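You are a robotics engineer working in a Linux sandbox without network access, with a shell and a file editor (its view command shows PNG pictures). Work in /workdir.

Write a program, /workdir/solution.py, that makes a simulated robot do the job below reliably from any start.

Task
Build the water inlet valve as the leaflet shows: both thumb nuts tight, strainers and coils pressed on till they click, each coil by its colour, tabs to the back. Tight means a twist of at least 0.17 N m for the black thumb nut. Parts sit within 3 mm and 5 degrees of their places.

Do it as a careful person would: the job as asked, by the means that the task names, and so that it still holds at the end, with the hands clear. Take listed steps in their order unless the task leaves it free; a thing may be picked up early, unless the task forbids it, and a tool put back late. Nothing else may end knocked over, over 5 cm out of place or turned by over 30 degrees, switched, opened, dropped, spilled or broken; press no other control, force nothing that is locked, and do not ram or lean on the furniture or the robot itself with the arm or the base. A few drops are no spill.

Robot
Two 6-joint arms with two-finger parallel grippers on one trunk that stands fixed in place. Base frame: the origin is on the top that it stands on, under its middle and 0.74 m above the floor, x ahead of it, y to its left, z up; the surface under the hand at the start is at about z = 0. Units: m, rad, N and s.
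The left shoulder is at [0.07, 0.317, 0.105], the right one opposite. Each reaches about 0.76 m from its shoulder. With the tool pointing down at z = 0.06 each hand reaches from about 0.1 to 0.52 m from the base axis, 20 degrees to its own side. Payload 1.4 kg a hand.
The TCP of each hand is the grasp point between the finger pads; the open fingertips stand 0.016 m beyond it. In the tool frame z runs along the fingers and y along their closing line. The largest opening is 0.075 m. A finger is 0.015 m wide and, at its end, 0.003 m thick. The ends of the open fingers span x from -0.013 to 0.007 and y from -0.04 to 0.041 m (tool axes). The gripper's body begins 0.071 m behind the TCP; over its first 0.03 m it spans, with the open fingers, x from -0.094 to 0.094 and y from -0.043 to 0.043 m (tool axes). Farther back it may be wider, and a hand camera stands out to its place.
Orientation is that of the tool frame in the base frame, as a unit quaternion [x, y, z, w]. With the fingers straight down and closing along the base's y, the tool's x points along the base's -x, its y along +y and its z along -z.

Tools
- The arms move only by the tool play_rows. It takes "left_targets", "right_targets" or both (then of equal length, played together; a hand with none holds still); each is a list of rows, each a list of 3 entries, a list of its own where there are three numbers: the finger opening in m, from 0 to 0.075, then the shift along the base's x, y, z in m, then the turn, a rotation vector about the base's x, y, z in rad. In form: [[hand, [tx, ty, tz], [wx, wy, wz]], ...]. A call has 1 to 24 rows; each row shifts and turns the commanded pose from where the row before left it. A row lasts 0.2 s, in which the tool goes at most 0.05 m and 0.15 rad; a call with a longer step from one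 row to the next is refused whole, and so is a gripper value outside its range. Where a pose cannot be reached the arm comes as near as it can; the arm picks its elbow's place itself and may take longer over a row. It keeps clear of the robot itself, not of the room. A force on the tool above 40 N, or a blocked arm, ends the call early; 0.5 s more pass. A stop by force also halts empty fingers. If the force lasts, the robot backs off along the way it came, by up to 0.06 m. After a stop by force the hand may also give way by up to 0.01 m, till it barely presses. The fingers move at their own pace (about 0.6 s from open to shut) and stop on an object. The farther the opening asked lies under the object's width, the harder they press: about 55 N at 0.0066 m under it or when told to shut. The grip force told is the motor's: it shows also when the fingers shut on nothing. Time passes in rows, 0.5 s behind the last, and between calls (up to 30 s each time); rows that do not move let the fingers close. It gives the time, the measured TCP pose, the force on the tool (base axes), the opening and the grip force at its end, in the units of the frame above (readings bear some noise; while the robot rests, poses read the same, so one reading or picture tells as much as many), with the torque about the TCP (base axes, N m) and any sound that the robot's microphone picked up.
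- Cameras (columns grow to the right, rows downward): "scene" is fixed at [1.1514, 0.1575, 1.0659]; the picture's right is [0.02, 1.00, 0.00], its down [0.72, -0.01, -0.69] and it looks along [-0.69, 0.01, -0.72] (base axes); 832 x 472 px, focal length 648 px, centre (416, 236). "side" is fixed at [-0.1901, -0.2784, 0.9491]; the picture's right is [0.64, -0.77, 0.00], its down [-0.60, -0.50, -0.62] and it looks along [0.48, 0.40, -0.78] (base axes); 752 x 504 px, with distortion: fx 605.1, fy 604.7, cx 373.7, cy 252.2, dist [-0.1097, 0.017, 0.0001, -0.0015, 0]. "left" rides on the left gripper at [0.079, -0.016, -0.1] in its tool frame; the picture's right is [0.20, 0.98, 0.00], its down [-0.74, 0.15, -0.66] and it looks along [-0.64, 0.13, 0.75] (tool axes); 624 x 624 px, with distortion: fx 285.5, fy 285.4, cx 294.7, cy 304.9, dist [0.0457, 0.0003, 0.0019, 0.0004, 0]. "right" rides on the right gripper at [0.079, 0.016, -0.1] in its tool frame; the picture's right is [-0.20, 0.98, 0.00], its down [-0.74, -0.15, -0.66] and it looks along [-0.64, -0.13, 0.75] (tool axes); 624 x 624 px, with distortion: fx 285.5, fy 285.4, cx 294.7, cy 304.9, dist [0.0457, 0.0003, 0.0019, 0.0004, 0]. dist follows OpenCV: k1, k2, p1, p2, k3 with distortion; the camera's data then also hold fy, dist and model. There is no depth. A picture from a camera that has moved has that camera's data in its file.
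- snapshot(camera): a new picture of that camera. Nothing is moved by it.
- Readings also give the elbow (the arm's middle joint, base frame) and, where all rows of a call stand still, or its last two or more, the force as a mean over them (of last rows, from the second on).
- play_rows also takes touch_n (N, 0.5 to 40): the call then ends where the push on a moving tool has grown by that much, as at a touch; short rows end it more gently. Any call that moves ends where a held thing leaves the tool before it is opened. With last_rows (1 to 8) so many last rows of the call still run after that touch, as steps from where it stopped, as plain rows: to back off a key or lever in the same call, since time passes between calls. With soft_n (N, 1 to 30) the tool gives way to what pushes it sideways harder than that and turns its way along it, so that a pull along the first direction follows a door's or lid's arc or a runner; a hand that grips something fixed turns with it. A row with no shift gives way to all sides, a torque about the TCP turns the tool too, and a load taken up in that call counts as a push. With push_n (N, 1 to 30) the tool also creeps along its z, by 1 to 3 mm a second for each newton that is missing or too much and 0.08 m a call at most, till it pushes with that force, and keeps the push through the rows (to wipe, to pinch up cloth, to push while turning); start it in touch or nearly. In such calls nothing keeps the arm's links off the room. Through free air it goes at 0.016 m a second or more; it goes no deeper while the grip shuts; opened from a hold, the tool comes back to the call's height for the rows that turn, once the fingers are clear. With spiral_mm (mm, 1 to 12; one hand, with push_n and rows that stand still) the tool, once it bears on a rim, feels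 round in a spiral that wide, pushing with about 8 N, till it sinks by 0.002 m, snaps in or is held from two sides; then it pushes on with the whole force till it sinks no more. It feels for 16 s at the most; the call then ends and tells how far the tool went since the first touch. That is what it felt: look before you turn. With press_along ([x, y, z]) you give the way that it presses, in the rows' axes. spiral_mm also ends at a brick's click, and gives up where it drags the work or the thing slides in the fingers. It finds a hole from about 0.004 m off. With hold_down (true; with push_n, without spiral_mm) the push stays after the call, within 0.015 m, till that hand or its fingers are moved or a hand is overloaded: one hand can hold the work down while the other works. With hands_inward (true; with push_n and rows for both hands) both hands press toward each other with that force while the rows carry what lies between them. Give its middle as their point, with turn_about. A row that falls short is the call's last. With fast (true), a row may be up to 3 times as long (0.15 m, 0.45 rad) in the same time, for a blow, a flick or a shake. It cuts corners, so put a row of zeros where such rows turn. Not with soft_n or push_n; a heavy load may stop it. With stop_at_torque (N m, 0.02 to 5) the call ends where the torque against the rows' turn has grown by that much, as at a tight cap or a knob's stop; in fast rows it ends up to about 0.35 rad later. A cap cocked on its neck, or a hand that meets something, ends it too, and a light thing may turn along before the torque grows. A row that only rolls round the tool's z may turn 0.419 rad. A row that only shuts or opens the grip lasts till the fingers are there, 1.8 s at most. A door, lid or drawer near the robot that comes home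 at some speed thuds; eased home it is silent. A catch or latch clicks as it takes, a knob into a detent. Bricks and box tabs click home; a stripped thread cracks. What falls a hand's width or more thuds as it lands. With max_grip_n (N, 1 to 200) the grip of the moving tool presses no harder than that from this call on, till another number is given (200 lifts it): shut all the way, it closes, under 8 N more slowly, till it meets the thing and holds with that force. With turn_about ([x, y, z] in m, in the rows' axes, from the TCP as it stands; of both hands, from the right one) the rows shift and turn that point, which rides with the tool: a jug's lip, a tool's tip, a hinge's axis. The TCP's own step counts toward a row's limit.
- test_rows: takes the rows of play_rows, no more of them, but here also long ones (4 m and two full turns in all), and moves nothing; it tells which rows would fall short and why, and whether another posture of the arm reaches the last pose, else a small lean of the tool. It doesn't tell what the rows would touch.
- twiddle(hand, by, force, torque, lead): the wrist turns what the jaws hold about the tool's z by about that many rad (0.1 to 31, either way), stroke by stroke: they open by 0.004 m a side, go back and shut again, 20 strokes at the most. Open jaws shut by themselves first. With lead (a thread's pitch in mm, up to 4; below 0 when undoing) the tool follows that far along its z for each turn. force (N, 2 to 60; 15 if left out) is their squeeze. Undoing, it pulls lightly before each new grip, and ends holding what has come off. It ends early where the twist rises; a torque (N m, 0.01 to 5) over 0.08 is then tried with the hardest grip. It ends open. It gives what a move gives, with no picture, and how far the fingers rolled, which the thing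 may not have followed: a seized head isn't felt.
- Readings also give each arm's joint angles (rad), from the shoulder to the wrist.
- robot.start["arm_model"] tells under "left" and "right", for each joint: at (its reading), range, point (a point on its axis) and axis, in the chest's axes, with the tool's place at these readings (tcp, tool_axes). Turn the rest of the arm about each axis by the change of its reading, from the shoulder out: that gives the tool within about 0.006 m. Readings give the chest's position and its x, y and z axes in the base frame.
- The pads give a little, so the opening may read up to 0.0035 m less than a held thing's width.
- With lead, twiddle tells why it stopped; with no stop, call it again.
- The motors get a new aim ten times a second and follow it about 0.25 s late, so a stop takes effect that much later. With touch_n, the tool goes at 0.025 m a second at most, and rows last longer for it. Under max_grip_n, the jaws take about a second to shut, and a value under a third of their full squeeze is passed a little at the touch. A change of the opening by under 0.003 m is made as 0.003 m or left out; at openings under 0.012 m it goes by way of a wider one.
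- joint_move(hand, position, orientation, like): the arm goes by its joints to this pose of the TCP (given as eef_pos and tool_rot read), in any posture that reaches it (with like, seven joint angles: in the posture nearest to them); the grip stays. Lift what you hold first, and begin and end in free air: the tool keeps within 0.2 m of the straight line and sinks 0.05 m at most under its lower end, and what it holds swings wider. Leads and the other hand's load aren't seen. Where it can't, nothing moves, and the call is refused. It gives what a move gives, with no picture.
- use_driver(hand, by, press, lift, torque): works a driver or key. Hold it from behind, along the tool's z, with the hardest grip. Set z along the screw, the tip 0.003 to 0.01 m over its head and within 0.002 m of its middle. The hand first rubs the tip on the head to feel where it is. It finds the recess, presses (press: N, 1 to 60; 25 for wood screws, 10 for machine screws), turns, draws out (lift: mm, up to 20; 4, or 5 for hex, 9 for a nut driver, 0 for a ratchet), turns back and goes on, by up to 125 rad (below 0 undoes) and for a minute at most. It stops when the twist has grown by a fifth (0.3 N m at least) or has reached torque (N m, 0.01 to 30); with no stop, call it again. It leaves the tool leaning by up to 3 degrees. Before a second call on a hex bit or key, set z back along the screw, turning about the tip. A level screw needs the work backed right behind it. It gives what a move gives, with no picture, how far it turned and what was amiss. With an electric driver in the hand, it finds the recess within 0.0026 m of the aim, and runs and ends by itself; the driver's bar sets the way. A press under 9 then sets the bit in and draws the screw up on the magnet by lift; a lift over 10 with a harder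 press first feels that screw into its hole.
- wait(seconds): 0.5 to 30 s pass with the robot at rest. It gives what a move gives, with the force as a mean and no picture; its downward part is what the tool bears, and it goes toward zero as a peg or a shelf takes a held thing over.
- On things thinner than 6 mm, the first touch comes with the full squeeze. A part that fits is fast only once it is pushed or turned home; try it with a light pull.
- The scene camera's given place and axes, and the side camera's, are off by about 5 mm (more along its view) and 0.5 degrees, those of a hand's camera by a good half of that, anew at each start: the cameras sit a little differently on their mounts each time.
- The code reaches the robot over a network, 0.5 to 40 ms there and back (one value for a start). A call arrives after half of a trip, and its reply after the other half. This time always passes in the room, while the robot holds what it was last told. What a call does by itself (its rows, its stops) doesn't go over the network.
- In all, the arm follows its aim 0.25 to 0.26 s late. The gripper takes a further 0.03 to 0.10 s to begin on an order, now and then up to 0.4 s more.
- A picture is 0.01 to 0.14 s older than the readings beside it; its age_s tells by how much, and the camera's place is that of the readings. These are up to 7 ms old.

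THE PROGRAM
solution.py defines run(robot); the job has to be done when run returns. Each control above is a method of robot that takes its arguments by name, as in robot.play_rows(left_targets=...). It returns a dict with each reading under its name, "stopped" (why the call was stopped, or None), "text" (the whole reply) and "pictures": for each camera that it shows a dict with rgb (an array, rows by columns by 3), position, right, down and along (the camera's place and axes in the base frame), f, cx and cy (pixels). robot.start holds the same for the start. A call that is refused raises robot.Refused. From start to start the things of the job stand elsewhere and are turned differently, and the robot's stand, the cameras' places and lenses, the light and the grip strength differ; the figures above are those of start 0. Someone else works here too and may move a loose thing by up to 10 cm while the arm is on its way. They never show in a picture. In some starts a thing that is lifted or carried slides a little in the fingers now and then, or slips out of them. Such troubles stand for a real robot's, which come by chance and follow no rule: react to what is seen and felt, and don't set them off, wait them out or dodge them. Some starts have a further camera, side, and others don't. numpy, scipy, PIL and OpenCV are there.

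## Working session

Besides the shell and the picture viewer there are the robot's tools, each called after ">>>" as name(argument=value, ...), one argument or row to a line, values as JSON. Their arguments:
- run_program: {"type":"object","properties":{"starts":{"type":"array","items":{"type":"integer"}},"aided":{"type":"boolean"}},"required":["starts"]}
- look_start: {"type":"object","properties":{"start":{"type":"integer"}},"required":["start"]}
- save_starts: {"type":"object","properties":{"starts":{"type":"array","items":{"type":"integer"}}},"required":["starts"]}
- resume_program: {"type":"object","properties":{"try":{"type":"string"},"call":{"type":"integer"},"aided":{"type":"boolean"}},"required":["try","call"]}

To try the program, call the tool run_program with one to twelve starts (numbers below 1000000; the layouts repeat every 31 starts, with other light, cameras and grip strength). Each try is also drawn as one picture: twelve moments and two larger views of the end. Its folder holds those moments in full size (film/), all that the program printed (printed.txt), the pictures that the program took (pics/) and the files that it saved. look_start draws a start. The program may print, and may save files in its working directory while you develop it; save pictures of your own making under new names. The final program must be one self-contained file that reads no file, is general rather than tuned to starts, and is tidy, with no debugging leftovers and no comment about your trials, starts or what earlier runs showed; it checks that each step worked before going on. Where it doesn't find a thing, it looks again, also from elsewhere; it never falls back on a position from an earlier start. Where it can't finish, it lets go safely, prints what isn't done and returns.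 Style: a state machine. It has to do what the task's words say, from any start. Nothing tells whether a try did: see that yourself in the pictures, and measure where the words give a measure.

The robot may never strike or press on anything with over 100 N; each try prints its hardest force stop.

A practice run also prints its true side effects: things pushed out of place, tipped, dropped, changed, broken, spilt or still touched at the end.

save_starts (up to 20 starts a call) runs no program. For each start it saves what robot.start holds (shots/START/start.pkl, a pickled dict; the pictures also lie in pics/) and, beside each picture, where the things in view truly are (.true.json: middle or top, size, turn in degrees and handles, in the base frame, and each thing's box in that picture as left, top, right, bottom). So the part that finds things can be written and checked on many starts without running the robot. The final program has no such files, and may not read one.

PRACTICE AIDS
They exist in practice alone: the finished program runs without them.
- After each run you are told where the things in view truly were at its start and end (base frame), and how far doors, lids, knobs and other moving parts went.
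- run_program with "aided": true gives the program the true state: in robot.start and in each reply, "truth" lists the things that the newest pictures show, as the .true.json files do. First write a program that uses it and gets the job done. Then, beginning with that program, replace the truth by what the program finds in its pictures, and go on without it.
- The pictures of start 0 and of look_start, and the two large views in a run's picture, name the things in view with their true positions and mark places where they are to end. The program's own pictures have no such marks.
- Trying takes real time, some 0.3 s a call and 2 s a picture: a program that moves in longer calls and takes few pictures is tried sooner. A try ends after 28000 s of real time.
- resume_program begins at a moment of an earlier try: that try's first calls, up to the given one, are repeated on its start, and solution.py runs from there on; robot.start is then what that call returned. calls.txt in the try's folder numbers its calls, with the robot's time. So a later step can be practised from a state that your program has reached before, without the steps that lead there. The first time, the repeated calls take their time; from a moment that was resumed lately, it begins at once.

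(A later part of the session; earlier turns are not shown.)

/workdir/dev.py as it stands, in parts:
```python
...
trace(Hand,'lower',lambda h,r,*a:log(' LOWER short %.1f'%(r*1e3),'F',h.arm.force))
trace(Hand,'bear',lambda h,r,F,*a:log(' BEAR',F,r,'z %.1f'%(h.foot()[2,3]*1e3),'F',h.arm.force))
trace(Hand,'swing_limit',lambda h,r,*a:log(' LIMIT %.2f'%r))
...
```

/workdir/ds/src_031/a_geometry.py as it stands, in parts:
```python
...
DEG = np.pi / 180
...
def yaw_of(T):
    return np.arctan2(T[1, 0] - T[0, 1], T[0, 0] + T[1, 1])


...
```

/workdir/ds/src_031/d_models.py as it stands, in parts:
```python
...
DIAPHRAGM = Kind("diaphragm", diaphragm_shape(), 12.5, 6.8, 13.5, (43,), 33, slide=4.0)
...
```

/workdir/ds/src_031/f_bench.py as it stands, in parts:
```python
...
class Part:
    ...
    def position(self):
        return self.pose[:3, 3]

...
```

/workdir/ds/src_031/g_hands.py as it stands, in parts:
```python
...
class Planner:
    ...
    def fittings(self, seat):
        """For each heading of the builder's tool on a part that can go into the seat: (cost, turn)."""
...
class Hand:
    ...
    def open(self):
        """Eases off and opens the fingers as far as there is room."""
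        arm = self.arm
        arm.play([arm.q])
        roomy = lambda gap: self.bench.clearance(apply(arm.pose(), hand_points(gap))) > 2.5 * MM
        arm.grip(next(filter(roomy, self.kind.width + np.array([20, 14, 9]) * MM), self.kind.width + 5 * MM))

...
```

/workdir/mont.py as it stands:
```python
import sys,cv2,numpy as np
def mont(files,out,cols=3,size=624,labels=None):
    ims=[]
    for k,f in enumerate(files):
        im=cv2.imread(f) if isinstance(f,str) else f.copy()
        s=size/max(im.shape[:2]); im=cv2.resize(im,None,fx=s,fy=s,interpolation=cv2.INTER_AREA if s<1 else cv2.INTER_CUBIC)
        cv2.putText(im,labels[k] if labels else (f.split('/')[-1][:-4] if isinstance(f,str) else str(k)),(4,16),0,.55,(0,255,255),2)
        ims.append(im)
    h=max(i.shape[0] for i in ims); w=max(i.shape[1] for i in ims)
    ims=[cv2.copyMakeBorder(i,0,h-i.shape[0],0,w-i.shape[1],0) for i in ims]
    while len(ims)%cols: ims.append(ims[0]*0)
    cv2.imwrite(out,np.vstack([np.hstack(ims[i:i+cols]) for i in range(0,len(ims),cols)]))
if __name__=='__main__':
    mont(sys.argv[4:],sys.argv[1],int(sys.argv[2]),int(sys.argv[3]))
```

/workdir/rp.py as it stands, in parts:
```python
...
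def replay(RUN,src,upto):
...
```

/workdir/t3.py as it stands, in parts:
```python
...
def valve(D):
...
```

>>> run_program(
  starts=[1,2,6,12,15,25,30,3,8,21,29,9],
  aided=true,
)

```text
start 1: the program ran to its end; ended at 810 s after 541 calls; force stops 0; side effects: valve plate is still touched; picture: runs/031_start1/film.png
truly, at the start (base frame, m): valve body middle [0.25, 0.189, 0.033], turned -158.0 degrees; diaphragm middle [0.108, 0.482, 0.007], turned -140.0 degrees; guide tube middle [0.326, 0.53, 0.027], turned -90.0 degrees; diaphragm middle [0.233, 0.564, 0.011], turned 136.0 degrees; guide tube middle [0.326, 0.46, 0.027], turned -90.0 degrees; diaphragm middle [0.256, 0.39, 0.011], turned -90.0 degrees; guide tube middle [0.326, 0.39, 0.027], turned -90.0 degrees; clamp plate middle [0.354, -0.1, 0.018], turned -90.0 degrees; black thumb nut middle [0.421, -0.04, 0.011], turned -90.0 degrees; strainer middle [0.396, 0.475, 0.013], turned -90.0 degrees; black thumb nut middle [0.421, -0.12, 0.011], turned -90.0 degrees; strainer middle [0.396, 0.405, 0.013], turned -90.0 degrees; red coil middle [0.26, -0.1, 0.019], turned -90.0 degrees; white coil middle [0.259, -0.209, 0.019], turned 111.0 degrees; blue coil middle [0.26, -0.028, 0.019], turned -90.0 degrees; valve leaflet middle [0.587, 0.201, 0.133], turned -91.0 degrees
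truly, at the end (base frame, m): valve body middle [0.25, 0.189, 0.033], turned -158.0 degrees; diaphragm middle [0.297, 0.193, 0.04], turned 77.0 degrees; guide tube middle [0.212, 0.159, 0.06], turned 157.0 degrees; diaphragm middle [0.213, 0.159, 0.04], turned -23.0 degrees; guide tube middle [0.254, 0.176, 0.06], turned 172.0 degrees; diaphragm middle [0.255, 0.176, 0.04], turned 172.0 degrees; guide tube middle [0.297, 0.193, 0.06], turned -173.0 degrees; clamp plate middle [0.217, 0.094, 0.01], turned -1.0 degrees; black thumb nut middle [0.421, -0.04, 0.011], turned -90.0 degrees; strainer middle [0.396, 0.475, 0.013], turned -90.0 degrees; black thumb nut middle [0.421, -0.12, 0.011], turned -90.0 degrees; strainer middle [0.396, 0.405, 0.013], turned -90.0 degrees; red coil middle [0.26, -0.1, 0.019], turned -90.0 degrees; white coil middle [0.259, -0.209, 0.019], turned 111.0 degrees; blue coil middle [0.26, -0.028, 0.019], turned -90.0 degrees; coil tray middle [0.334, -0.1, 0.008], turned -90.0 degrees
                                  ~~~~~~^^
  File "solution.py", line 1837, in foot
    return self.arm.pose() @ self.held
           ~~~~~~~~~~~~~~~~^~~~~~~~~~~
ValueError: matmul: Input operand 1 does not have enough dimensions (has 0, gufunc core with signature (n?,k),(k,m?)->(n?,m?) requires 1)

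start 2: the program ran to its end; ended at 863 s after 585 calls; force stops 0; side effects: valve plate is still touched; picture: runs/031_start2/film.png
truly, at the start (base frame, m): valve body middle [0.261, -0.078, 0.033], turned 34.0 degrees; diaphragm middle [0.161, 0.357, 0.007], turned -80.0 degrees; guide tube middle [0.276, 0.28, 0.027], turned -90.0 degrees; diaphragm middle [0.208, 0.379, 0.007], turned 167.0 degrees; guide tube middle [0.276, 0.21, 0.027], turned -90.0 degrees; diaphragm middle [0.206, 0.14, 0.011], turned -90.0 degrees; guide tube middle [0.276, 0.14, 0.027], turned -90.0 degrees; clamp plate middle [0.304, -0.35, 0.018], turned -90.0 degrees; black thumb nut middle [0.371, -0.29, 0.011], turned -90.0 degrees; strainer middle [0.346, 0.225, 0.013], turned -90.0 degrees; black thumb nut middle [0.371, -0.37, 0.011], turned -90.0 degrees; strainer middle [0.346, 0.155, 0.013], turned -90.0 degrees; red coil middle [0.149, -0.4, 0.02], turned 150.0 degrees; white coil middle [0.222, -0.447, 0.019], turned -108.0 degrees; blue coil middle [0.21, -0.278, 0.019], turned -90.0 degrees; coil tray middle [0.284, -0.35, 0.008], turned -90.0 degrees
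truly, at the end (base frame, m): valve body middle [0.261, -0.078, 0.033], turned 34.0 degrees; diaphragm middle [0.254, -0.066, 0.04], turned 168.0 degrees; guide tube middle [0.291, -0.041, 0.06], turned -116.0 degrees; diaphragm middle [0.291, -0.041, 0.04], turned 96.0 degrees; guide tube middle [0.253, -0.066, 0.06], turned -101.0 degrees; diaphragm middle [0.215, -0.091, 0.04], turned -146.0 degrees; guide tube middle [0.215, -0.093, 0.06], turned -146.0 degrees; clamp plate middle [0.313, -0.196, 0.015], turned -26.0 degrees; black thumb nut middle [0.371, -0.29, 0.011], turned -90.0 degrees; strainer middle [0.346, 0.225, 0.013], turned -90.0 degrees; black thumb nut middle [0.371, -0.37, 0.011], turned -90.0 degrees; strainer middle [0.346, 0.155, 0.013], turned -90.0 degrees; red coil middle [0.149, -0.4, 0.02], turned 150.0 degrees; white coil middle [0.222, -0.447, 0.019], turned -108.0 degrees; blue coil middle [0.21, -0.278, 0.019], turned -90.0 degrees; coil tray middle [0.284, -0.35, 0.008], turned -90.0 degrees
                                  ~~~~~~^^
  File "solution.py", line 1837, in foot
    return self.arm.pose() @ self.held
           ~~~~~~~~~~~~~~~~^~~~~~~~~~~
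ValueError: matmul: Input operand 1 does not have enough dimensions (has 0, gufunc core with signature (n?,k),(k,m?)->(n?,m?) requires 1)

start 6: the program ran to its end; ended at 872 s after 612 calls; force stops 0; side effects: valve plate is still touched; picture: runs/031_start6/film.png
truly, at the start (base frame, m): valve body middle [0.303, 0.199, 0.033], turned -7.0 degrees; diaphragm middle [0.092, 0.518, 0.007], turned -26.0 degrees; guide tube middle [0.326, 0.53, 0.027], turned -90.0 degrees; diaphragm middle [0.108, 0.436, 0.007], turned 134.0 degrees; guide tube middle [0.326, 0.46, 0.027], turned -90.0 degrees; diaphragm middle [0.256, 0.39, 0.011], turned -90.0 degrees; guide tube middle [0.326, 0.39, 0.027], turned -90.0 degrees; clamp plate middle [0.354, -0.1, 0.018], turned -90.0 degrees; black thumb nut middle [0.421, -0.04, 0.011], turned -90.0 degrees; strainer middle [0.396, 0.475, 0.013], turned -90.0 degrees; black thumb nut middle [0.421, -0.12, 0.011], turned -90.0 degrees; strainer middle [0.396, 0.405, 0.013], turned -90.0 degrees; red coil middle [0.233, -0.113, 0.019], turned -20.0 degrees; white coil middle [0.221, -0.206, 0.019], turned 139.0 degrees; blue coil middle [0.26, -0.028, 0.019], turned -90.0 degrees; seal tray middle [0.334, 0.46, 0.007], turned -90.0 degrees
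truly, at the end (base frame, m): valve body middle [0.303, 0.199, 0.033], turned -7.0 degrees; diaphragm middle [0.351, 0.207, 0.04], turned 164.0 degrees; guide tube middle [0.35, 0.208, 0.06], turned 129.0 degrees; diaphragm middle [0.259, 0.219, 0.04], turned -52.0 degrees; guide tube middle [0.304, 0.214, 0.06], turned 144.0 degrees; diaphragm middle [0.305, 0.214, 0.04], turned 144.0 degrees; guide tube middle [0.259, 0.219, 0.06], turned 159.0 degrees; clamp plate middle [0.287, 0.121, 0.01], turned -36.0 degrees; black thumb nut middle [0.421, -0.04, 0.011], turned -90.0 degrees; strainer middle [0.396, 0.475, 0.013], turned -90.0 degrees; black thumb nut middle [0.421, -0.12, 0.011], turned -90.0 degrees; strainer middle [0.396, 0.405, 0.013], turned -90.0 degrees; red coil middle [0.233, -0.113, 0.019], turned -20.0 degrees; white coil middle [0.221, -0.206, 0.019], turned 138.0 degrees; blue coil middle [0.26, -0.028, 0.019], turned -90.0 degrees; seal tray middle [0.334, 0.46, 0.007], turned -90.0 degrees
                                  ~~~~~~^^
  File "solution.py", line 1837, in foot
    return self.arm.pose() @ self.held
           ~~~~~~~~~~~~~~~~^~~~~~~~~~~
ValueError: matmul: Input operand 1 does not have enough dimensions (has 0, gufunc core with signature (n?,k),(k,m?)->(n?,m?) requires 1)

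start 12: the program ran to its end; ended at 1013 s after 689 calls; force stops 0; side effects: none; picture: runs/031_start12/film.png
truly, at the start (base frame, m): valve body middle [0.317, 0.175, 0.033], turned 16.0 degrees; diaphragm middle [0.245, 0.62, 0.007], turned -95.0 degrees; guide tube middle [0.326, 0.53, 0.027], turned -90.0 degrees; diaphragm middle [0.184, 0.598, 0.007], turned 75.0 degrees; guide tube middle [0.326, 0.46, 0.027], turned -90.0 degrees; diaphragm middle [0.256, 0.39, 0.011], turned -90.0 degrees; guide tube middle [0.326, 0.39, 0.027], turned -90.0 degrees; clamp plate middle [0.354, -0.1, 0.018], turned -90.0 degrees; black thumb nut middle [0.421, -0.04, 0.011], turned -90.0 degrees; strainer middle [0.396, 0.475, 0.013], turned -90.0 degrees; black thumb nut middle [0.421, -0.12, 0.011], turned -90.0 degrees; strainer middle [0.396, 0.405, 0.013], turned -90.0 degrees; red coil middle [0.272, -0.092, 0.019], turned 6.0 degrees; white coil middle [0.232, -0.166, 0.019], turned 96.0 degrees; blue coil middle [0.26, -0.028, 0.019], turned -90.0 degrees; seal tray middle [0.334, 0.46, 0.007], turned -90.0 degrees
truly, at the end (base frame, m): valve body middle [0.317, 0.175, 0.033], turned 16.0 degrees; diaphragm middle [0.358, 0.201, 0.04], turned 130.0 degrees; guide tube middle [0.357, 0.202, 0.061], turned 151.0 degrees; guide tube middle [0.312, 0.19, 0.06], turned 167.0 degrees; diaphragm middle [0.269, 0.176, 0.04], turned 165.0 degrees; guide tube middle [0.268, 0.177, 0.061], turned -172.0 degrees; clamp plate middle [0.307, 0.168, 0.05], turned 16.0 degrees; black thumb nut middle [0.421, -0.04, 0.011], turned -90.0 degrees; strainer middle [0.396, 0.475, 0.013], turned -90.0 degrees; black thumb nut middle [0.421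, -0.12, 0.011], turned -90.0 degrees; strainer middle [0.396, 0.405, 0.013], turned -90.0 degrees; red coil middle [0.272, -0.092, 0.019], turned 6.0 degrees; white coil middle [0.232, -0.166, 0.019], turned 96.0 degrees; blue coil middle [0.259, -0.028, 0.019], turned -90.0 degrees; seal tray middle [0.334, 0.46, 0.007], turned -90.0 degrees; coil tray middle [0.334, -0.1, 0.008], turned -90.0 degrees

start 15: the program ran to its end; ended at 1743 s after 1245 calls; force stops 0; side effects: valve tray b is still touched; picture: runs/031_start15/film.png
truly, at the start (base frame, m): valve body middle [0.239, -0.077, 0.033], turned -23.0 degrees; diaphragm middle [0.201, 0.254, 0.011], turned -110.0 degrees; guide tube middle [0.276, 0.28, 0.027], turned -90.0 degrees; diaphragm middle [0.013, 0.169, 0.007], turned -59.0 degrees; guide tube middle [0.276, 0.21, 0.027], turned -90.0 degrees; diaphragm middle [0.206, 0.14, 0.011], turned -90.0 degrees; guide tube middle [0.276, 0.14, 0.027], turned -90.0 degrees; clamp plate middle [0.304, -0.35, 0.018], turned -90.0 degrees; black thumb nut middle [0.371, -0.29, 0.011], turned -90.0 degrees; strainer middle [0.346, 0.225, 0.013], turned -90.0 degrees; black thumb nut middle [0.371, -0.37, 0.011], turned -90.0 degrees; strainer middle [0.346, 0.155, 0.013], turned -90.0 degrees; red coil middle [0.21, -0.35, 0.019], turned -90.0 degrees; white coil middle [0.169, -0.453, 0.02], turned 35.0 degrees; blue coil middle [0.21, -0.278, 0.019], turned -90.0 degrees; coil tray middle [0.284, -0.35, 0.008], turned -90.0 degrees
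truly, at the end (base frame, m): valve body middle [0.239, -0.077, 0.033], turned -23.0 degrees; diaphragm middle [0.287, -0.082, 0.04], turned 167.0 degrees; guide tube middle [0.287, -0.083, 0.06], turned 157.0 degrees; diaphragm middle [0.245, -0.064, 0.04], turned 172.0 degrees; guide tube middle [0.244, -0.065, 0.06], turned 157.0 degrees; diaphragm middle [0.202, -0.047, 0.04], turned 157.0 degrees; guide tube middle [0.202, -0.047, 0.06], turned 158.0 degrees; clamp plate middle [0.316, -0.278, 0.018], turned -73.0 degrees; black thumb nut middle [0.372, -0.291, 0.011], turned -90.0 degrees; strainer middle [0.346, 0.225, 0.013], turned -90.0 degrees; black thumb nut middle [0.398, -0.358, 0.011], turned -71.0 degrees; strainer middle [0.346, 0.155, 0.013], turned -90.0 degrees; red coil middle [0.21, -0.351, 0.019], turned -90.0 degrees; white coil middle [0.171, -0.454, 0.019], turned 35.0 degrees; blue coil middle [0.211, -0.279, 0.019], turned -90.0 degrees; coil tray middle [0.284, -0.351, 0.008], turned -90.0 degrees

start 25: the program ran to its end; ended at 900 s after 624 calls; force stops 0; side effects: valve plate is still touched; picture: runs/031_start25/film.png
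truly, at the start (base frame, m): valve body middle [0.324, 0.231, 0.033], turned -3.0 degrees; diaphragm middle [0.128, 0.411, 0.007], turned 5.0 degrees; guide tube middle [0.326, 0.53, 0.027], turned -90.0 degrees; diaphragm middle [0.262, 0.526, 0.011], turned 175.0 degrees; guide tube middle [0.326, 0.46, 0.027], turned -90.0 degrees; diaphragm middle [0.256, 0.39, 0.011], turned -90.0 degrees; guide tube middle [0.326, 0.39, 0.027], turned -90.0 degrees; clamp plate middle [0.354, -0.1, 0.018], turned -90.0 degrees; black thumb nut middle [0.421, -0.04, 0.011], turned -90.0 degrees; strainer middle [0.396, 0.475, 0.013], turned -90.0 degrees; black thumb nut middle [0.421, -0.12, 0.011], turned -90.0 degrees; strainer middle [0.396, 0.405, 0.013], turned -90.0 degrees; red coil middle [0.272, -0.092, 0.019], turned -141.0 degrees; white coil middle [0.261, -0.19, 0.019], turned 24.0 degrees; blue coil middle [0.26, -0.028, 0.019], turned -90.0 degrees; coil tray middle [0.334, -0.1, 0.008], turned -90.0 degrees
truly, at the end (base frame, m): valve body middle [0.324, 0.231, 0.033], turned -3.0 degrees; diaphragm middle [0.279, 0.248, 0.04], turned -71.0 degrees; guide tube middle [0.37, 0.243, 0.06], turned 133.0 degrees; diaphragm middle [0.371, 0.243, 0.04], turned 38.0 degrees; guide tube middle [0.324, 0.246, 0.06], turned 147.0 degrees; diaphragm middle [0.324, 0.245, 0.04], turned 149.0 degrees; guide tube middle [0.279, 0.248, 0.06], turned 163.0 degrees; clamp plate middle [0.315, 0.152, 0.002], turned -4.0 degrees; black thumb nut middle [0.421, -0.04, 0.011], turned -90.0 degrees; strainer middle [0.396, 0.475, 0.013], turned -90.0 degrees; black thumb nut middle [0.421, -0.12, 0.011], turned -90.0 degrees; strainer middle [0.396, 0.405, 0.013], turned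 -90.0 degrees; red coil middle [0.272, -0.092, 0.019], turned -141.0 degrees; white coil middle [0.261, -0.19, 0.019], turned 24.0 degrees; blue coil middle [0.259, -0.028, 0.019], turned -90.0 degrees; coil tray middle [0.334, -0.1, 0.008], turned -90.0 degrees
                                  ~~~~~~^^
  File "solution.py", line 1837, in foot
    return self.arm.pose() @ self.held
           ~~~~~~~~~~~~~~~~^~~~~~~~~~~
ValueError: matmul: Input operand 1 does not have enough dimensions (has 0, gufunc core with signature (n?,k),(k,m?)->(n?,m?) requires 1)

start 30: the program ran to its end; ended at 696 s after 466 calls; force stops 0; side effects: valve plate is still touched; picture: runs/031_start30/film.png
truly, at the start (base frame, m): valve body middle [0.275, 0.199, 0.033], turned -164.0 degrees; diaphragm middle [0.16, 0.619, 0.007], turned 64.0 degrees; guide tube middle [0.326, 0.53, 0.027], turned -90.0 degrees; diaphragm middle [0.105, 0.517, 0.007], turned -49.0 degrees; guide tube middle [0.326, 0.46, 0.027], turned -90.0 degrees; diaphragm middle [0.256, 0.39, 0.011], turned -90.0 degrees; guide tube middle [0.326, 0.39, 0.027], turned -90.0 degrees; clamp plate middle [0.354, -0.1, 0.018], turned -90.0 degrees; black thumb nut middle [0.421, -0.04, 0.011], turned -90.0 degrees; strainer middle [0.396, 0.475, 0.013], turned -90.0 degrees; black thumb nut middle [0.421, -0.12, 0.011], turned -90.0 degrees; strainer middle [0.396, 0.405, 0.013], turned -90.0 degrees; red coil middle [0.227, -0.109, 0.019], turned -6.0 degrees; white coil middle [0.224, -0.176, 0.019], turned 71.0 degrees; blue coil middle [0.26, -0.028, 0.019], turned -90.0 degrees; seal tray middle [0.334, 0.46, 0.007], turned -90.0 degrees
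truly, at the end (base frame, m): valve body middle [0.275, 0.199, 0.033], turned -164.0 degrees; diaphragm middle [0.235, 0.172, 0.04], turned -84.0 degrees; guide tube middle [0.235, 0.173, 0.06], turned 152.0 degrees; diaphragm middle [0.279, 0.186, 0.04], turned 148.0 degrees; guide tube middle [0.279, 0.186, 0.06], turned 167.0 degrees; diaphragm middle [0.323, 0.199, 0.04], turned 165.0 degrees; guide tube middle [0.322, 0.199, 0.06], turned 167.0 degrees; clamp plate middle [0.22, 0.111, 0.011], turned -3.0 degrees; black thumb nut middle [0.421, -0.04, 0.011], turned -90.0 degrees; strainer middle [0.396, 0.475, 0.013], turned -90.0 degrees; black thumb nut middle [0.421, -0.12, 0.011], turned -90.0 degrees; strainer middle [0.396, 0.405, 0.013], turned -90.0 degrees; red coil middle [0.227, -0.109, 0.019], turned -6.0 degrees; white coil middle [0.224, -0.176, 0.019], turned 71.0 degrees; blue coil middle [0.26, -0.028, 0.019], turned -90.0 degrees; coil tray middle [0.334, -0.1, 0.008], turned -90.0 degrees
                                  ~~~~~~^^
  File "solution.py", line 1837, in foot
    return self.arm.pose() @ self.held
           ~~~~~~~~~~~~~~~~^~~~~~~~~~~
ValueError: matmul: Input operand 1 does not have enough dimensions (has 0, gufunc core with signature (n?,k),(k,m?)->(n?,m?) requires 1)

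start 3: the program ran to its end; ended at 2215 s after 1407 calls; force stops 0; side effects: none; picture: runs/031_start3/film.png
truly, at the start (base frame, m): valve body middle [0.323, 0.203, 0.033], turned -145.0 degrees; diaphragm middle [0.249, 0.568, 0.011], turned -16.0 degrees; guide tube middle [0.326, 0.53, 0.027], turned -90.0 degrees; diaphragm middle [0.105, 0.505, 0.007], turned 49.0 degrees; guide tube middle [0.326, 0.46, 0.027], turned -90.0 degrees; diaphragm middle [0.256, 0.39, 0.011], turned -90.0 degrees; guide tube middle [0.326, 0.39, 0.027], turned -90.0 degrees; clamp plate middle [0.354, -0.1, 0.018], turned -90.0 degrees; black thumb nut middle [0.421, -0.04, 0.011], turned -90.0 degrees; strainer middle [0.396, 0.475, 0.013], turned -90.0 degrees; black thumb nut middle [0.421, -0.12, 0.011], turned -90.0 degrees; strainer middle [0.396, 0.405, 0.013], turned -90.0 degrees; red coil middle [0.218, -0.11, 0.02], turned 106.0 degrees; white coil middle [0.269, -0.178, 0.019], turned 135.0 degrees; blue coil middle [0.259, -0.028, 0.019], turned -90.0 degrees; seal tray middle [0.334, 0.46, 0.007], turned -90.0 degrees
truly, at the end (base frame, m): valve body middle [0.323, 0.203, 0.033], turned -145.0 degrees; diaphragm middle [0.294, 0.164, 0.04], turned -159.0 degrees; guide tube middle [0.293, 0.165, 0.06], turned 171.0 degrees; diaphragm middle [0.332, 0.192, 0.04], turned -80.0 degrees; guide tube middle [0.331, 0.192, 0.06], turned -173.0 degrees; diaphragm middle [0.369, 0.218, 0.04], turned -173.0 degrees; guide tube middle [0.369, 0.219, 0.06], turned -157.0 degrees; clamp plate middle [0.33, 0.192, 0.053], turned 35.0 degrees; black thumb nut middle [0.422, -0.041, 0.011], turned -90.0 degrees; strainer middle [0.398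, 0.462, 0.013], turned -90.0 degrees; black thumb nut middle [0.421, -0.121, 0.011], turned -90.0 degrees; strainer middle [0.404, 0.401, 0.013], turned -88.0 degrees; red coil middle [0.371, 0.215, 0.07], turned -144.0 degrees; white coil middle [0.261, 0.052, 0.015], turned 154.0 degrees; blue coil middle [0.26, -0.028, 0.019], turned -90.0 degrees; seal tray middle [0.331, 0.451, 0.007], turned -88.0 degrees

start 8: the program ran to its end; ended at 1407 s after 917 calls; force stops 0; side effects: valve coil red is still touched; picture: runs/031_start8/film.png
truly, at the start (base frame, m): valve body middle [0.251, -0.08, 0.033], turned -149.0 degrees; diaphragm middle [0.163, 0.375, 0.007], turned 108.0 degrees; guide tube middle [0.276, 0.28, 0.027], turned -90.0 degrees; diaphragm middle [0.206, 0.21, 0.011], turned -90.0 degrees; guide tube middle [0.276, 0.21, 0.027], turned -90.0 degrees; diaphragm middle [0.206, 0.14, 0.011], turned -90.0 degrees; guide tube middle [0.276, 0.14, 0.027], turned -90.0 degrees; clamp plate middle [0.298, -0.345, 0.018], turned -88.0 degrees; black thumb nut middle [0.363, -0.283, 0.011], turned -88.0 degrees; strainer middle [0.346, 0.225, 0.013], turned -90.0 degrees; black thumb nut middle [0.366, -0.363, 0.011], turned -88.0 degrees; strainer middle [0.346, 0.155, 0.013], turned -90.0 degrees; red coil middle [0.2, -0.368, 0.019], turned -61.0 degrees; white coil middle [0.206, -0.421, 0.019], turned -88.0 degrees; blue coil middle [0.201, -0.277, 0.019], turned -88.0 degrees; coil tray middle [0.278, -0.346, 0.008], turned -88.0 degrees
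truly, at the end (base frame, m): valve body middle [0.251, -0.08, 0.033], turned -149.0 degrees; diaphragm middle [0.219, -0.116, 0.04], turned 21.0 degrees; guide tube middle [0.219, -0.117, 0.06], turned -118.0 degrees; diaphragm middle [0.258, -0.092, 0.04], turned -87.0 degrees; guide tube middle [0.258, -0.092, 0.06], turned -103.0 degrees; diaphragm middle [0.298, -0.069, 0.04], turned -148.0 degrees; guide tube middle [0.298, -0.069, 0.06], turned -88.0 degrees; clamp plate middle [0.259, -0.092, 0.053], turned 31.0 degrees; black thumb nut middle [0.391, -0.257, 0.011], turned -75.0 degrees; strainer middle [0.346, 0.225, 0.013], turned -90.0 degrees; black thumb nut middle [0.408, -0.339, 0.011], turned -78.0 degrees; strainer middle [0.346, 0.155, 0.013], turned -90.0 degrees; red coil middle [0.275, -0.197, 0.015], turned 120.0 degrees; white coil middle [0.269, -0.43, 0.019], turned -84.0 degrees; blue coil middle [0.235, -0.295, 0.019], turned -66.0 degrees; coil tray middle [0.335, -0.333, 0.008], turned -69.0 degrees
                                  ~~~~~~^^
  File "solution.py", line 1837, in foot
    return self.arm.pose() @ self.held
           ~~~~~~~~~~~~~~~~^~~~~~~~~~~
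ValueError: matmul: Input operand 1 does not have enough dimensions (has 0, gufunc core with signature (n?,k),(k,m?)->(n?,m?) requires 1)

start 21: the program ran to its end; ended at 2241 s after 1409 calls; force stops 0; side effects: none; picture: runs/031_start21/film.png
truly, at the start (base frame, m): valve body middle [0.3, 0.211, 0.033], turned 3.0 degrees; diaphragm middle [0.111, 0.463, 0.007], turned -74.0 degrees; guide tube middle [0.326, 0.53, 0.027], turned -90.0 degrees; diaphragm middle [0.256, 0.46, 0.011], turned -90.0 degrees; guide tube middle [0.326, 0.46, 0.027], turned -90.0 degrees; diaphragm middle [0.256, 0.39, 0.011], turned -90.0 degrees; guide tube middle [0.326, 0.39, 0.027], turned -90.0 degrees; clamp plate middle [0.354, -0.1, 0.018], turned -90.0 degrees; black thumb nut middle [0.421, -0.04, 0.011], turned -90.0 degrees; strainer middle [0.396, 0.475, 0.013], turned -90.0 degrees; black thumb nut middle [0.421, -0.12, 0.011], turned -90.0 degrees; strainer middle [0.396, 0.405, 0.013], turned -90.0 degrees; red coil middle [0.239, -0.093, 0.019], turned -24.0 degrees; white coil middle [0.26, -0.172, 0.019], turned -90.0 degrees; blue coil middle [0.26, -0.028, 0.019], turned -90.0 degrees; coil tray middle [0.334, -0.1, 0.008], turned -90.0 degrees
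truly, at the end (base frame, m): valve body middle [0.3, 0.211, 0.033], turned 3.0 degrees; diaphragm middle [0.252, 0.223, 0.04], turned 125.0 degrees; guide tube middle [0.344, 0.228, 0.06], turned 155.0 degrees; diaphragm middle [0.345, 0.227, 0.04], turned 155.0 degrees; guide tube middle [0.298, 0.225, 0.06], turned 155.0 degrees; diaphragm middle [0.299, 0.225, 0.04], turned 169.0 degrees; guide tube middle [0.253, 0.223, 0.06], turned 169.0 degrees; clamp plate middle [0.298, 0.225, 0.053], turned 3.0 degrees; black thumb nut middle [0.421, -0.04, 0.011], turned -90.0 degrees; strainer middle [0.396, 0.475, 0.013], turned -90.0 degrees; black thumb nut middle [0.421, -0.12, 0.011], turned -90.0 degrees; strainer middle [0.396, 0.405, 0.013], turned -90.0 degrees; red coil middle [0.253, 0.226, 0.07], turned 4.0 degrees; white coil middle [0.146, 0.009, 0.015], turned 58.0 degrees; blue coil middle [0.26, -0.028, 0.019], turned -90.0 degrees; seal tray middle [0.334, 0.46, 0.007], turned -90.0 degrees

start 29: the program ran to its end; ended at 2261 s after 1659 calls; force stops 1, the hardest at 40 N; side effects: none; picture: runs/031_start29/film.png
truly, at the start (base frame, m): valve body middle [0.331, 0.211, 0.033], turned -8.0 degrees; diaphragm middle [0.254, 0.468, 0.011], turned -46.0 degrees; guide tube middle [0.326, 0.53, 0.027], turned -90.0 degrees; diaphragm middle [0.08, 0.472, 0.007], turned -30.0 degrees; guide tube middle [0.326, 0.46, 0.027], turned -90.0 degrees; diaphragm middle [0.256, 0.39, 0.011], turned -90.0 degrees; guide tube middle [0.326, 0.39, 0.027], turned -90.0 degrees; clamp plate middle [0.354, -0.1, 0.018], turned -90.0 degrees; black thumb nut middle [0.421, -0.04, 0.011], turned -90.0 degrees; strainer middle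 [0.396, 0.475, 0.013], turned -90.0 degrees; black thumb nut middle [0.421, -0.12, 0.011], turned -90.0 degrees; strainer middle [0.396, 0.405, 0.013], turned -90.0 degrees; red coil middle [0.267, -0.1, 0.019], turned -10.0 degrees; white coil middle [0.262, -0.185, 0.019], turned 116.0 degrees; blue coil middle [0.26, -0.028, 0.019], turned -90.0 degrees; seal tray middle [0.334, 0.46, 0.007], turned -90.0 degrees
truly, at the end (base frame, m): valve body middle [0.331, 0.211, 0.033], turned -8.0 degrees; diaphragm middle [0.379, 0.218, 0.04], turned 170.0 degrees; guide tube middle [0.379, 0.218, 0.06], turned 127.0 degrees; diaphragm middle [0.288, 0.231, 0.04], turned 157.0 degrees; guide tube middle [0.333, 0.225, 0.06], turned 142.0 degrees; diaphragm middle [0.334, 0.224, 0.04], turned 158.0 degrees; guide tube middle [0.288, 0.231, 0.06], turned 157.0 degrees; clamp plate middle [0.333, 0.224, 0.053], turned -8.0 degrees; black thumb nut middle [0.421, -0.04, 0.011], turned -90.0 degrees; strainer middle [0.396, 0.475, 0.013], turned -90.0 degrees; black thumb nut middle [0.421, -0.12, 0.011], turned -90.0 degrees; strainer middle [0.396, 0.405, 0.013], turned -90.0 degrees; red coil middle [0.288, 0.235, 0.07], turned -7.0 degrees; white coil middle [0.296, 0.14, 0.02], turned -73.0 degrees; blue coil middle [0.26, -0.028, 0.019], turned -90.0 degrees; coil tray middle [0.334, -0.1, 0.008], turned -90.0 degrees

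start 9: the program ran to its end; ended at 736 s after 520 calls; force stops 0; side effects: none; picture: runs/031_start9/film.png
truly, at the start (base frame, m): valve body middle [0.232, -0.053, 0.033], turned 178.0 degrees; diaphragm middle [0.121, 0.362, 0.007], turned 71.0 degrees; guide tube middle [0.276, 0.28, 0.027], turned -90.0 degrees; diaphragm middle [0.109, 0.186, 0.007], turned -159.0 degrees; guide tube middle [0.276, 0.21, 0.027], turned -90.0 degrees; diaphragm middle [0.206, 0.14, 0.011], turned -90.0 degrees; guide tube middle [0.276, 0.14, 0.027], turned -90.0 degrees; clamp plate middle [0.304, -0.35, 0.018], turned -90.0 degrees; black thumb nut middle [0.371, -0.29, 0.011], turned -90.0 degrees; strainer middle [0.346, 0.225, 0.013], turned -90.0 degrees; black thumb nut middle [0.371, -0.37, 0.011], turned -90.0 degrees; strainer middle [0.346, 0.155, 0.013], turned -90.0 degrees; red coil middle [0.208, -0.378, 0.019], turned -126.0 degrees; white coil middle [0.226, -0.453, 0.019], turned 125.0 degrees; blue coil middle [0.21, -0.278, 0.019], turned -90.0 degrees; coil tray middle [0.284, -0.35, 0.008], turned -90.0 degrees
truly, at the end (base frame, m): valve body middle [0.232, -0.053, 0.033], turned 178.0 degrees; diaphragm middle [0.121, 0.362, 0.007], turned 71.0 degrees; guide tube middle [0.276, 0.28, 0.027], turned -90.0 degrees; diaphragm middle [0.231, -0.068, 0.04], turned -149.0 degrees; guide tube middle [0.276, 0.21, 0.027], turned -90.0 degrees; diaphragm middle [0.277, -0.07, 0.04], turned -151.0 degrees; guide tube middle [0.276, 0.14, 0.027], turned -90.0 degrees; clamp plate middle [0.304, -0.35, 0.018], turned -90.0 degrees; black thumb nut middle [0.371, -0.29, 0.011], turned -90.0 degrees; strainer middle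 [0.346, 0.225, 0.013], turned -90.0 degrees; black thumb nut middle [0.371, -0.37, 0.011], turned -90.0 degrees; strainer middle [0.346, 0.155, 0.013], turned -90.0 degrees; red coil middle [0.208, -0.378, 0.019], turned -126.0 degrees; white coil middle [0.226, -0.453, 0.019], turned 125.0 degrees; blue coil middle [0.21, -0.278, 0.019], turned -90.0 degrees; coil tray middle [0.284, -0.35, 0.008], turned -90.0 degrees
```

```bash
cd /workdir && sed -i "s/'z %.1f'%(h.foot()\[2,3\]\*1e3),'F',h.arm.force))/'z %.1f'%((h.arm.pose() if h.held is None else h.foot())[2,3]*1e3),'F',h.arm.force))/" dev.py && for s in 9 8; do echo "== $s"; grep -E "SETBACK|=====|DROPPED|LANDED|STUCK|TRAYS|^PARTS" runs/031_start$s/log.txt | tail -22 | cut -c1-230; done
```

```text
== 9
TRAYS [([266.0, -348.0], 0), ([258.0, 220.0], 0)]
PARTS [('diaphragm', [85.0, 184.0, 3.0], 0), ('red coil', [182.0, -379.0, 3.0], -124), ('blue coil', [186.0, -280.0, 4.0], -89), ('diaphragm', [183.0, 142.0, 4.0], 0), ('guide tube', [251.0, 285.0, 3.0], 0), ('guide tube', [253.0,
===== diaphragm at -46 mm call 129 t 239.5 wall 374 right part [183.27 142.16   4.44] heading 150 lean 0 cost 0.18 place None
===== diaphragm at +0 mm call 187 t 304.3 wall 490 left part [ 85.27 183.61   2.56] heading 330 lean 0 cost 0.06 place (array([170.,  52.]), -15)
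===== diaphragm at +0 mm call 213 t 352.5 wall 532 right part [170.54  53.89  -0.16] heading 90 lean 0 cost 0.00 place None
SETBACK in pick: the diaphragm is no longer where it was [call 217 pic 40] 
PARTS [('guide tube', [252.0, 139.0, 4.0], 0), ('diaphragm', [245.0, 34.0, 3.0], 0)]
LANDED diaphragm [ 125.42 -410.87    7.  ] yaw -107.0 tilt 0 found [0, 134] pic 43 call 240
===== diaphragm at +0 mm call 244 t 398.5 wall 593 right part [ 414.32 -228.58    2.83] heading 180 lean 0.6 cost 17.02 place (array([ 196.49, -548.  ]), 180)
SETBACK in pick: the diaphragm is no longer where it was [call 247 pic 44] 
PARTS [('red coil', [188.0, -378.0, 2.0], -124), ('clamp plate', [287.0, -352.0, 11.0], 91), ('blue coil', [186.0, -279.0, 3.0], -89), ('white coil', [213.0, -451.0, 3.0], 123)]
LANDED diaphragm [ 125.42 -410.87    7.  ] yaw -107.0 tilt 0 found [] pic 46 call 259
TRAYS [([258.0, 220.0], 2), ([264.0, -350.0], 0)]
PARTS [('red coil', [188.0, -379.0, 2.0], -123), ('clamp plate', [286.0, -351.0, 13.0], 91), ('diaphragm', [248.0, 34.0, 2.0], 0), ('guide tube', [254.0, 140.0, 4.0], 0), ('blue coil', [187.0, -280.0, 4.0], -89), ('guide tube', [2
LANDED diaphragm [ 125.42 -410.87    7.  ] yaw -107.0 tilt 0 found [1, 1] pic 67 call 346
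===== diaphragm at +0 mm call 348 t 557.6 wall 814 right part [247.52  33.73   2.14] heading 60 lean 0 cost 0.01 place None
SETBACK in choose: no diaphragm can be brought to its seat [call 471 pic 75] 
STUCK diaphragm no diaphragm can be brought to its seat call 520
== 8
SETBACK in insert: the red coil slipped out of the fingers [call 566 pic 104] 
PARTS []
LANDED red coil [ 65.95 144.7   20.  ] yaw 88.0 tilt 90 found [90] pic 112 call 614
===== red coil at -46 mm call 625 t 881.0 wall 1345 right part [ 279.89 -227.43    1.52] heading 180 lean 0.46 cost 10.42 place (array([  97.55, -514.66]), 165)
PARTS [('red coil', [162.0, -544.0, 0.0], -25)]
LANDED red coil [333.27 341.07  15.  ] yaw 123.0 tilt 0 found [0] pic 118 call 666
===== red coil at -46 mm call 675 t 969.9 wall 1451 right part [ 161.63 -544.07    0.37] heading -90 lean 0 cost 0.11 place None
DROPPED red coil at [-44.23  56.86 131.3 ] call 688
SETBACK in insert: the red coil slipped out of the fingers [call 688 pic 121] 
PARTS [('red coil', [333.0, -131.0, 1.0], -151), ('blue coil', [247.0, -289.0, 2.0], -65)]
LANDED red coil [-30.47  87.14  15.  ] yaw -3.0 tilt 0 found [0] pic 130 call 743
===== red coil at -46 mm call 752 t 1097.1 wall 1662 right part [ 333.41 -130.58    0.86] heading -90 lean 0 cost 0.26 place None
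SETBACK in take: the fingers did not get round the red coil [call 779 pic 132] 
PARTS [('red coil', [332.0, -128.0, 2.0], -151), ('blue coil', [247.0, -289.0, 3.0], -64)]
LANDED red coil [-30.47  87.14  15.  ] yaw -3.0 tilt 0 found [1] pic 139 call 817
===== red coil at -46 mm call 826 t 1216.1 wall 1875 right part [ 331.94 -128.4     2.18] heading 90 lean 0 cost 3.26 place None
DROPPED red coil at [-39.39  50.04 131.29] call 845
SETBACK in insert: the red coil slipped out of the fingers [call 845 pic 142] 
PARTS [('blue coil', [247.0, -290.0, 3.0], -65), ('red coil', [285.0, -192.0, -0.0], -54)]
LANDED red coil [ 40.54 112.13  15.  ] yaw 269.0 tilt 180 found [179] pic 150 call 894
===== red coil at -46 mm call 903 t 1348.8 wall 2069 right part [ 284.94 -191.84    1.17] heading 0 lean 0.3 cost 0.01 place None
SETBACK in drag: matmul: Input operand 1 does not have enough dimensions (has 0, gufunc core with signature (n?,k),(k,m?)->(n?,m?) requires 1) [call 917 pic 152] Traceback (most recent call last):
```

```bash
cd /workdir && cat rp.py; grep -n -E "SETBACK|=====|DROPPED|LANDED|STUCK|TRAYS" runs/031_start8/log.txt | sed -n 1,40p | grep -v "tube\|diaph" | head -14 | cut -c1-200; awk '/call 625 t/,/call 675 t/' runs/031_start8/log.txt | cut -c1-220; grep -l "turned" /dev/null; for r in runs/02[5-8]_start{9,40,71}; do [ -f $r/log.txt ] && grep "===== diaphragm at +46" $r/log.txt | cut -c1-200; done
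```

```text
"""replay(RUN, SRC, call): the Job as it stood just before that call's state began"""
import sys,glob,pickle,cv2
from show import load
def replay(RUN,src,upto):
    G={}
    exec(''.join(open(f).read() for f in sorted(glob.glob(src+'/*.py'))),sys.modules['__main__'].__dict__); G=sys.modules['__main__'].__dict__
    REC,FITS,S=load(RUN)
    class Play:
        class Refused(Exception): pass
        def __init__(s): s.start=REC[0][2]; s.n=0
        def __getattr__(s,name):
            def call(**k):
                s.n+=1; n,kk,r=REC[s.n]
                if n!=name:
                    if name=='joint_move': s.n-=1; raise s.Refused()
                    raise SystemExit(f'DIVERGED {s.n} {n} {name}')
                if n=='snapshot': r={**r,'pictures':{a:{**b,'rgb':cv2.imdecode(b['rgb'],1)} for a,b in r['pictures'].items()}}
                return r
            return call
    R=Play(); J=G['Job'](R); s=J.wake
    while R.n<upto:
        try: s=s()
        except G['Setback']: J.setbacks+=1; s=J.recover
    return J,s,R,REC
32:TRAYS [([290.0, 222.0], 2), ([294.0, -338.0], 3)]
199:===== clamp plate at +0 mm call 495 t 718.5 wall 1020 right part [ 315.46 -338.54   14.17] heading 180 lean 0 cost 0.18 place None
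223:===== red coil at -46 mm call 554 t 784.4 wall 1145 right part [ 214.51 -366.61    3.16] heading 105 lean 0 cost 0.35 place None
231:DROPPED red coil at [-13.99  61.18 137.37] call 566
232:SETBACK in insert: the red coil slipped out of the fingers [call 566 pic 104] 
238:LANDED red coil [ 65.95 144.7   20.  ] yaw 88.0 tilt 90 found [90] pic 112 call 614
239:===== red coil at -46 mm call 625 t 881.0 wall 1345 right part [ 279.89 -227.43    1.52] heading 180 lean 0.46 cost 10.42 place (array([  97.55, -514.66]), 165)
250:LANDED red coil [333.27 341.07  15.  ] yaw 123.0 tilt 0 found [0] pic 118 call 666
251:===== red coil at -46 mm call 675 t 969.9 wall 1451 right part [ 161.63 -544.07    0.37] heading -90 lean 0 cost 0.11 place None
259:DROPPED red coil at [-44.23  56.86 131.3 ] call 688
260:SETBACK in insert: the red coil slipped out of the fingers [call 688 pic 121] 
266:LANDED red coil [-30.47  87.14  15.  ] yaw -3.0 tilt 0 found [0] pic 130 call 743
267:===== red coil at -46 mm call 752 t 1097.1 wall 1662 right part [ 333.41 -130.58    0.86] heading -90 lean 0 cost 0.26 place None
273:SETBACK in take: the fingers did not get round the red coil [call 779 pic 132] 
===== red coil at -46 mm call 625 t 881.0 wall 1345 right part [ 279.89 -227.43    1.52] heading 180 lean 0.46 cost 10.42 place (array([  97.55, -514.66]), 165)
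   fit#113 fallen q=0.73 n=151 at [ 279.9  -227.48    1.74] tilt 0.6 moved [ 0.   -0.05  0.22] [ 0.05 -0.5   0.72]
   fit#114 fallen q=0.65 n=150 at [ 280.1  -228.05    1.62] tilt 0.4 moved [ 0.11 -0.11 -0.12] [ 0.18  0.23 -0.16]
   settle True calls=2 from [ 2.11 -0.62 -1.82] [ 0.32 -0.67 -0.19] to [ 0.47  0.69 -0.51] [ 0.71 -0.1   0.04]
 TAKEN gap 0.0394 held [ 5.55  0.12 25.12] tilt 0.3
 HELD 115 [ 3.32  3.79 25.33] by [-2.23  3.67  0.21] [0.11 0.02 1.29]
   settle True calls=1 from [-1.54 -2.47  0.95] [-0.43  0.7   0.2 ] to [-0.96 -1.79  0.45] [-0.25  0.53  0.11]
 LOWER short 0.8 F [-1.3  1.8  0.9]
SURVEYED 118 2
PARTS [('red coil', [162.0, -544.0, 0.0], -25)]
FALLEN [] TRUE [('red coil', 0, [0.141, -0.544, 0.015])]
LANDED red coil [333.27 341.07  15.  ] yaw 123.0 tilt 0 found [0] pic 118 call 666
===== red coil at -46 mm call 675 t 969.9 wall 1451 right part [ 161.63 -544.07    0.37] heading -90 lean 0 cost 0.11 place None
```

```bash
cd /workdir && ls runs | grep -E "start(9|40|71)$" | tr '\n' ' '; python show.py 031_start8 113,114,115,116 0.7 0,0,624,624; cat > t96.py <<'E'
from rp import replay
J,s,R,REC=replay('031_start9','ds/src_031',380)
while J.seat.position[0]<.04: s=s()
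b=J.bench; print(s,R.n,b.valve[:3,3],yaw_of(b.valve)/DEG,[(p.kind.name,p.position) for p in b.parts if p.kind is DIAPHRAGM])
pickle.dump({a.side:{k:v for k,v in a.__dict__.items() if k!='robot'} for a in b.arms},open('/tmp/arms.pkl','wb'))
f=J.planner.fittings(J.seat); print(R.n,len(f))
for n in range(R.n-26,472): print(n,REC[n][0],list(REC[n][1])[0],REC[n][2]['text'][:170].replace('\n',' ')) if n%6==0 else 0
E
timeout 570 python t96.py
```

```text
004_start9 009_start9 017_start40 018_start9 019_start9 020_start9 021_start9 023_start71 031_start9 <bound method Job.choose of <__main__.Job object at 0x7f6058720590>> 383 [ 0.21219813 -0.05240827  0.        ] 178.8977653843186 [('diaphragm', array([0.08912527, 0.36706492, 0.00233709]))]Traceback (most recent call last):
  File "/workdir/t96.py", line 5, in <module>
    pickle.dump({a.side:{k:v for k,v in a.__dict__.items() if k!='robot'} for a in b.arms},open('/tmp/arms.pkl','wb'))
    ^^^^^^
NameError: name 'pickle' is not defined. Did you forget to import 'pickle'?
```

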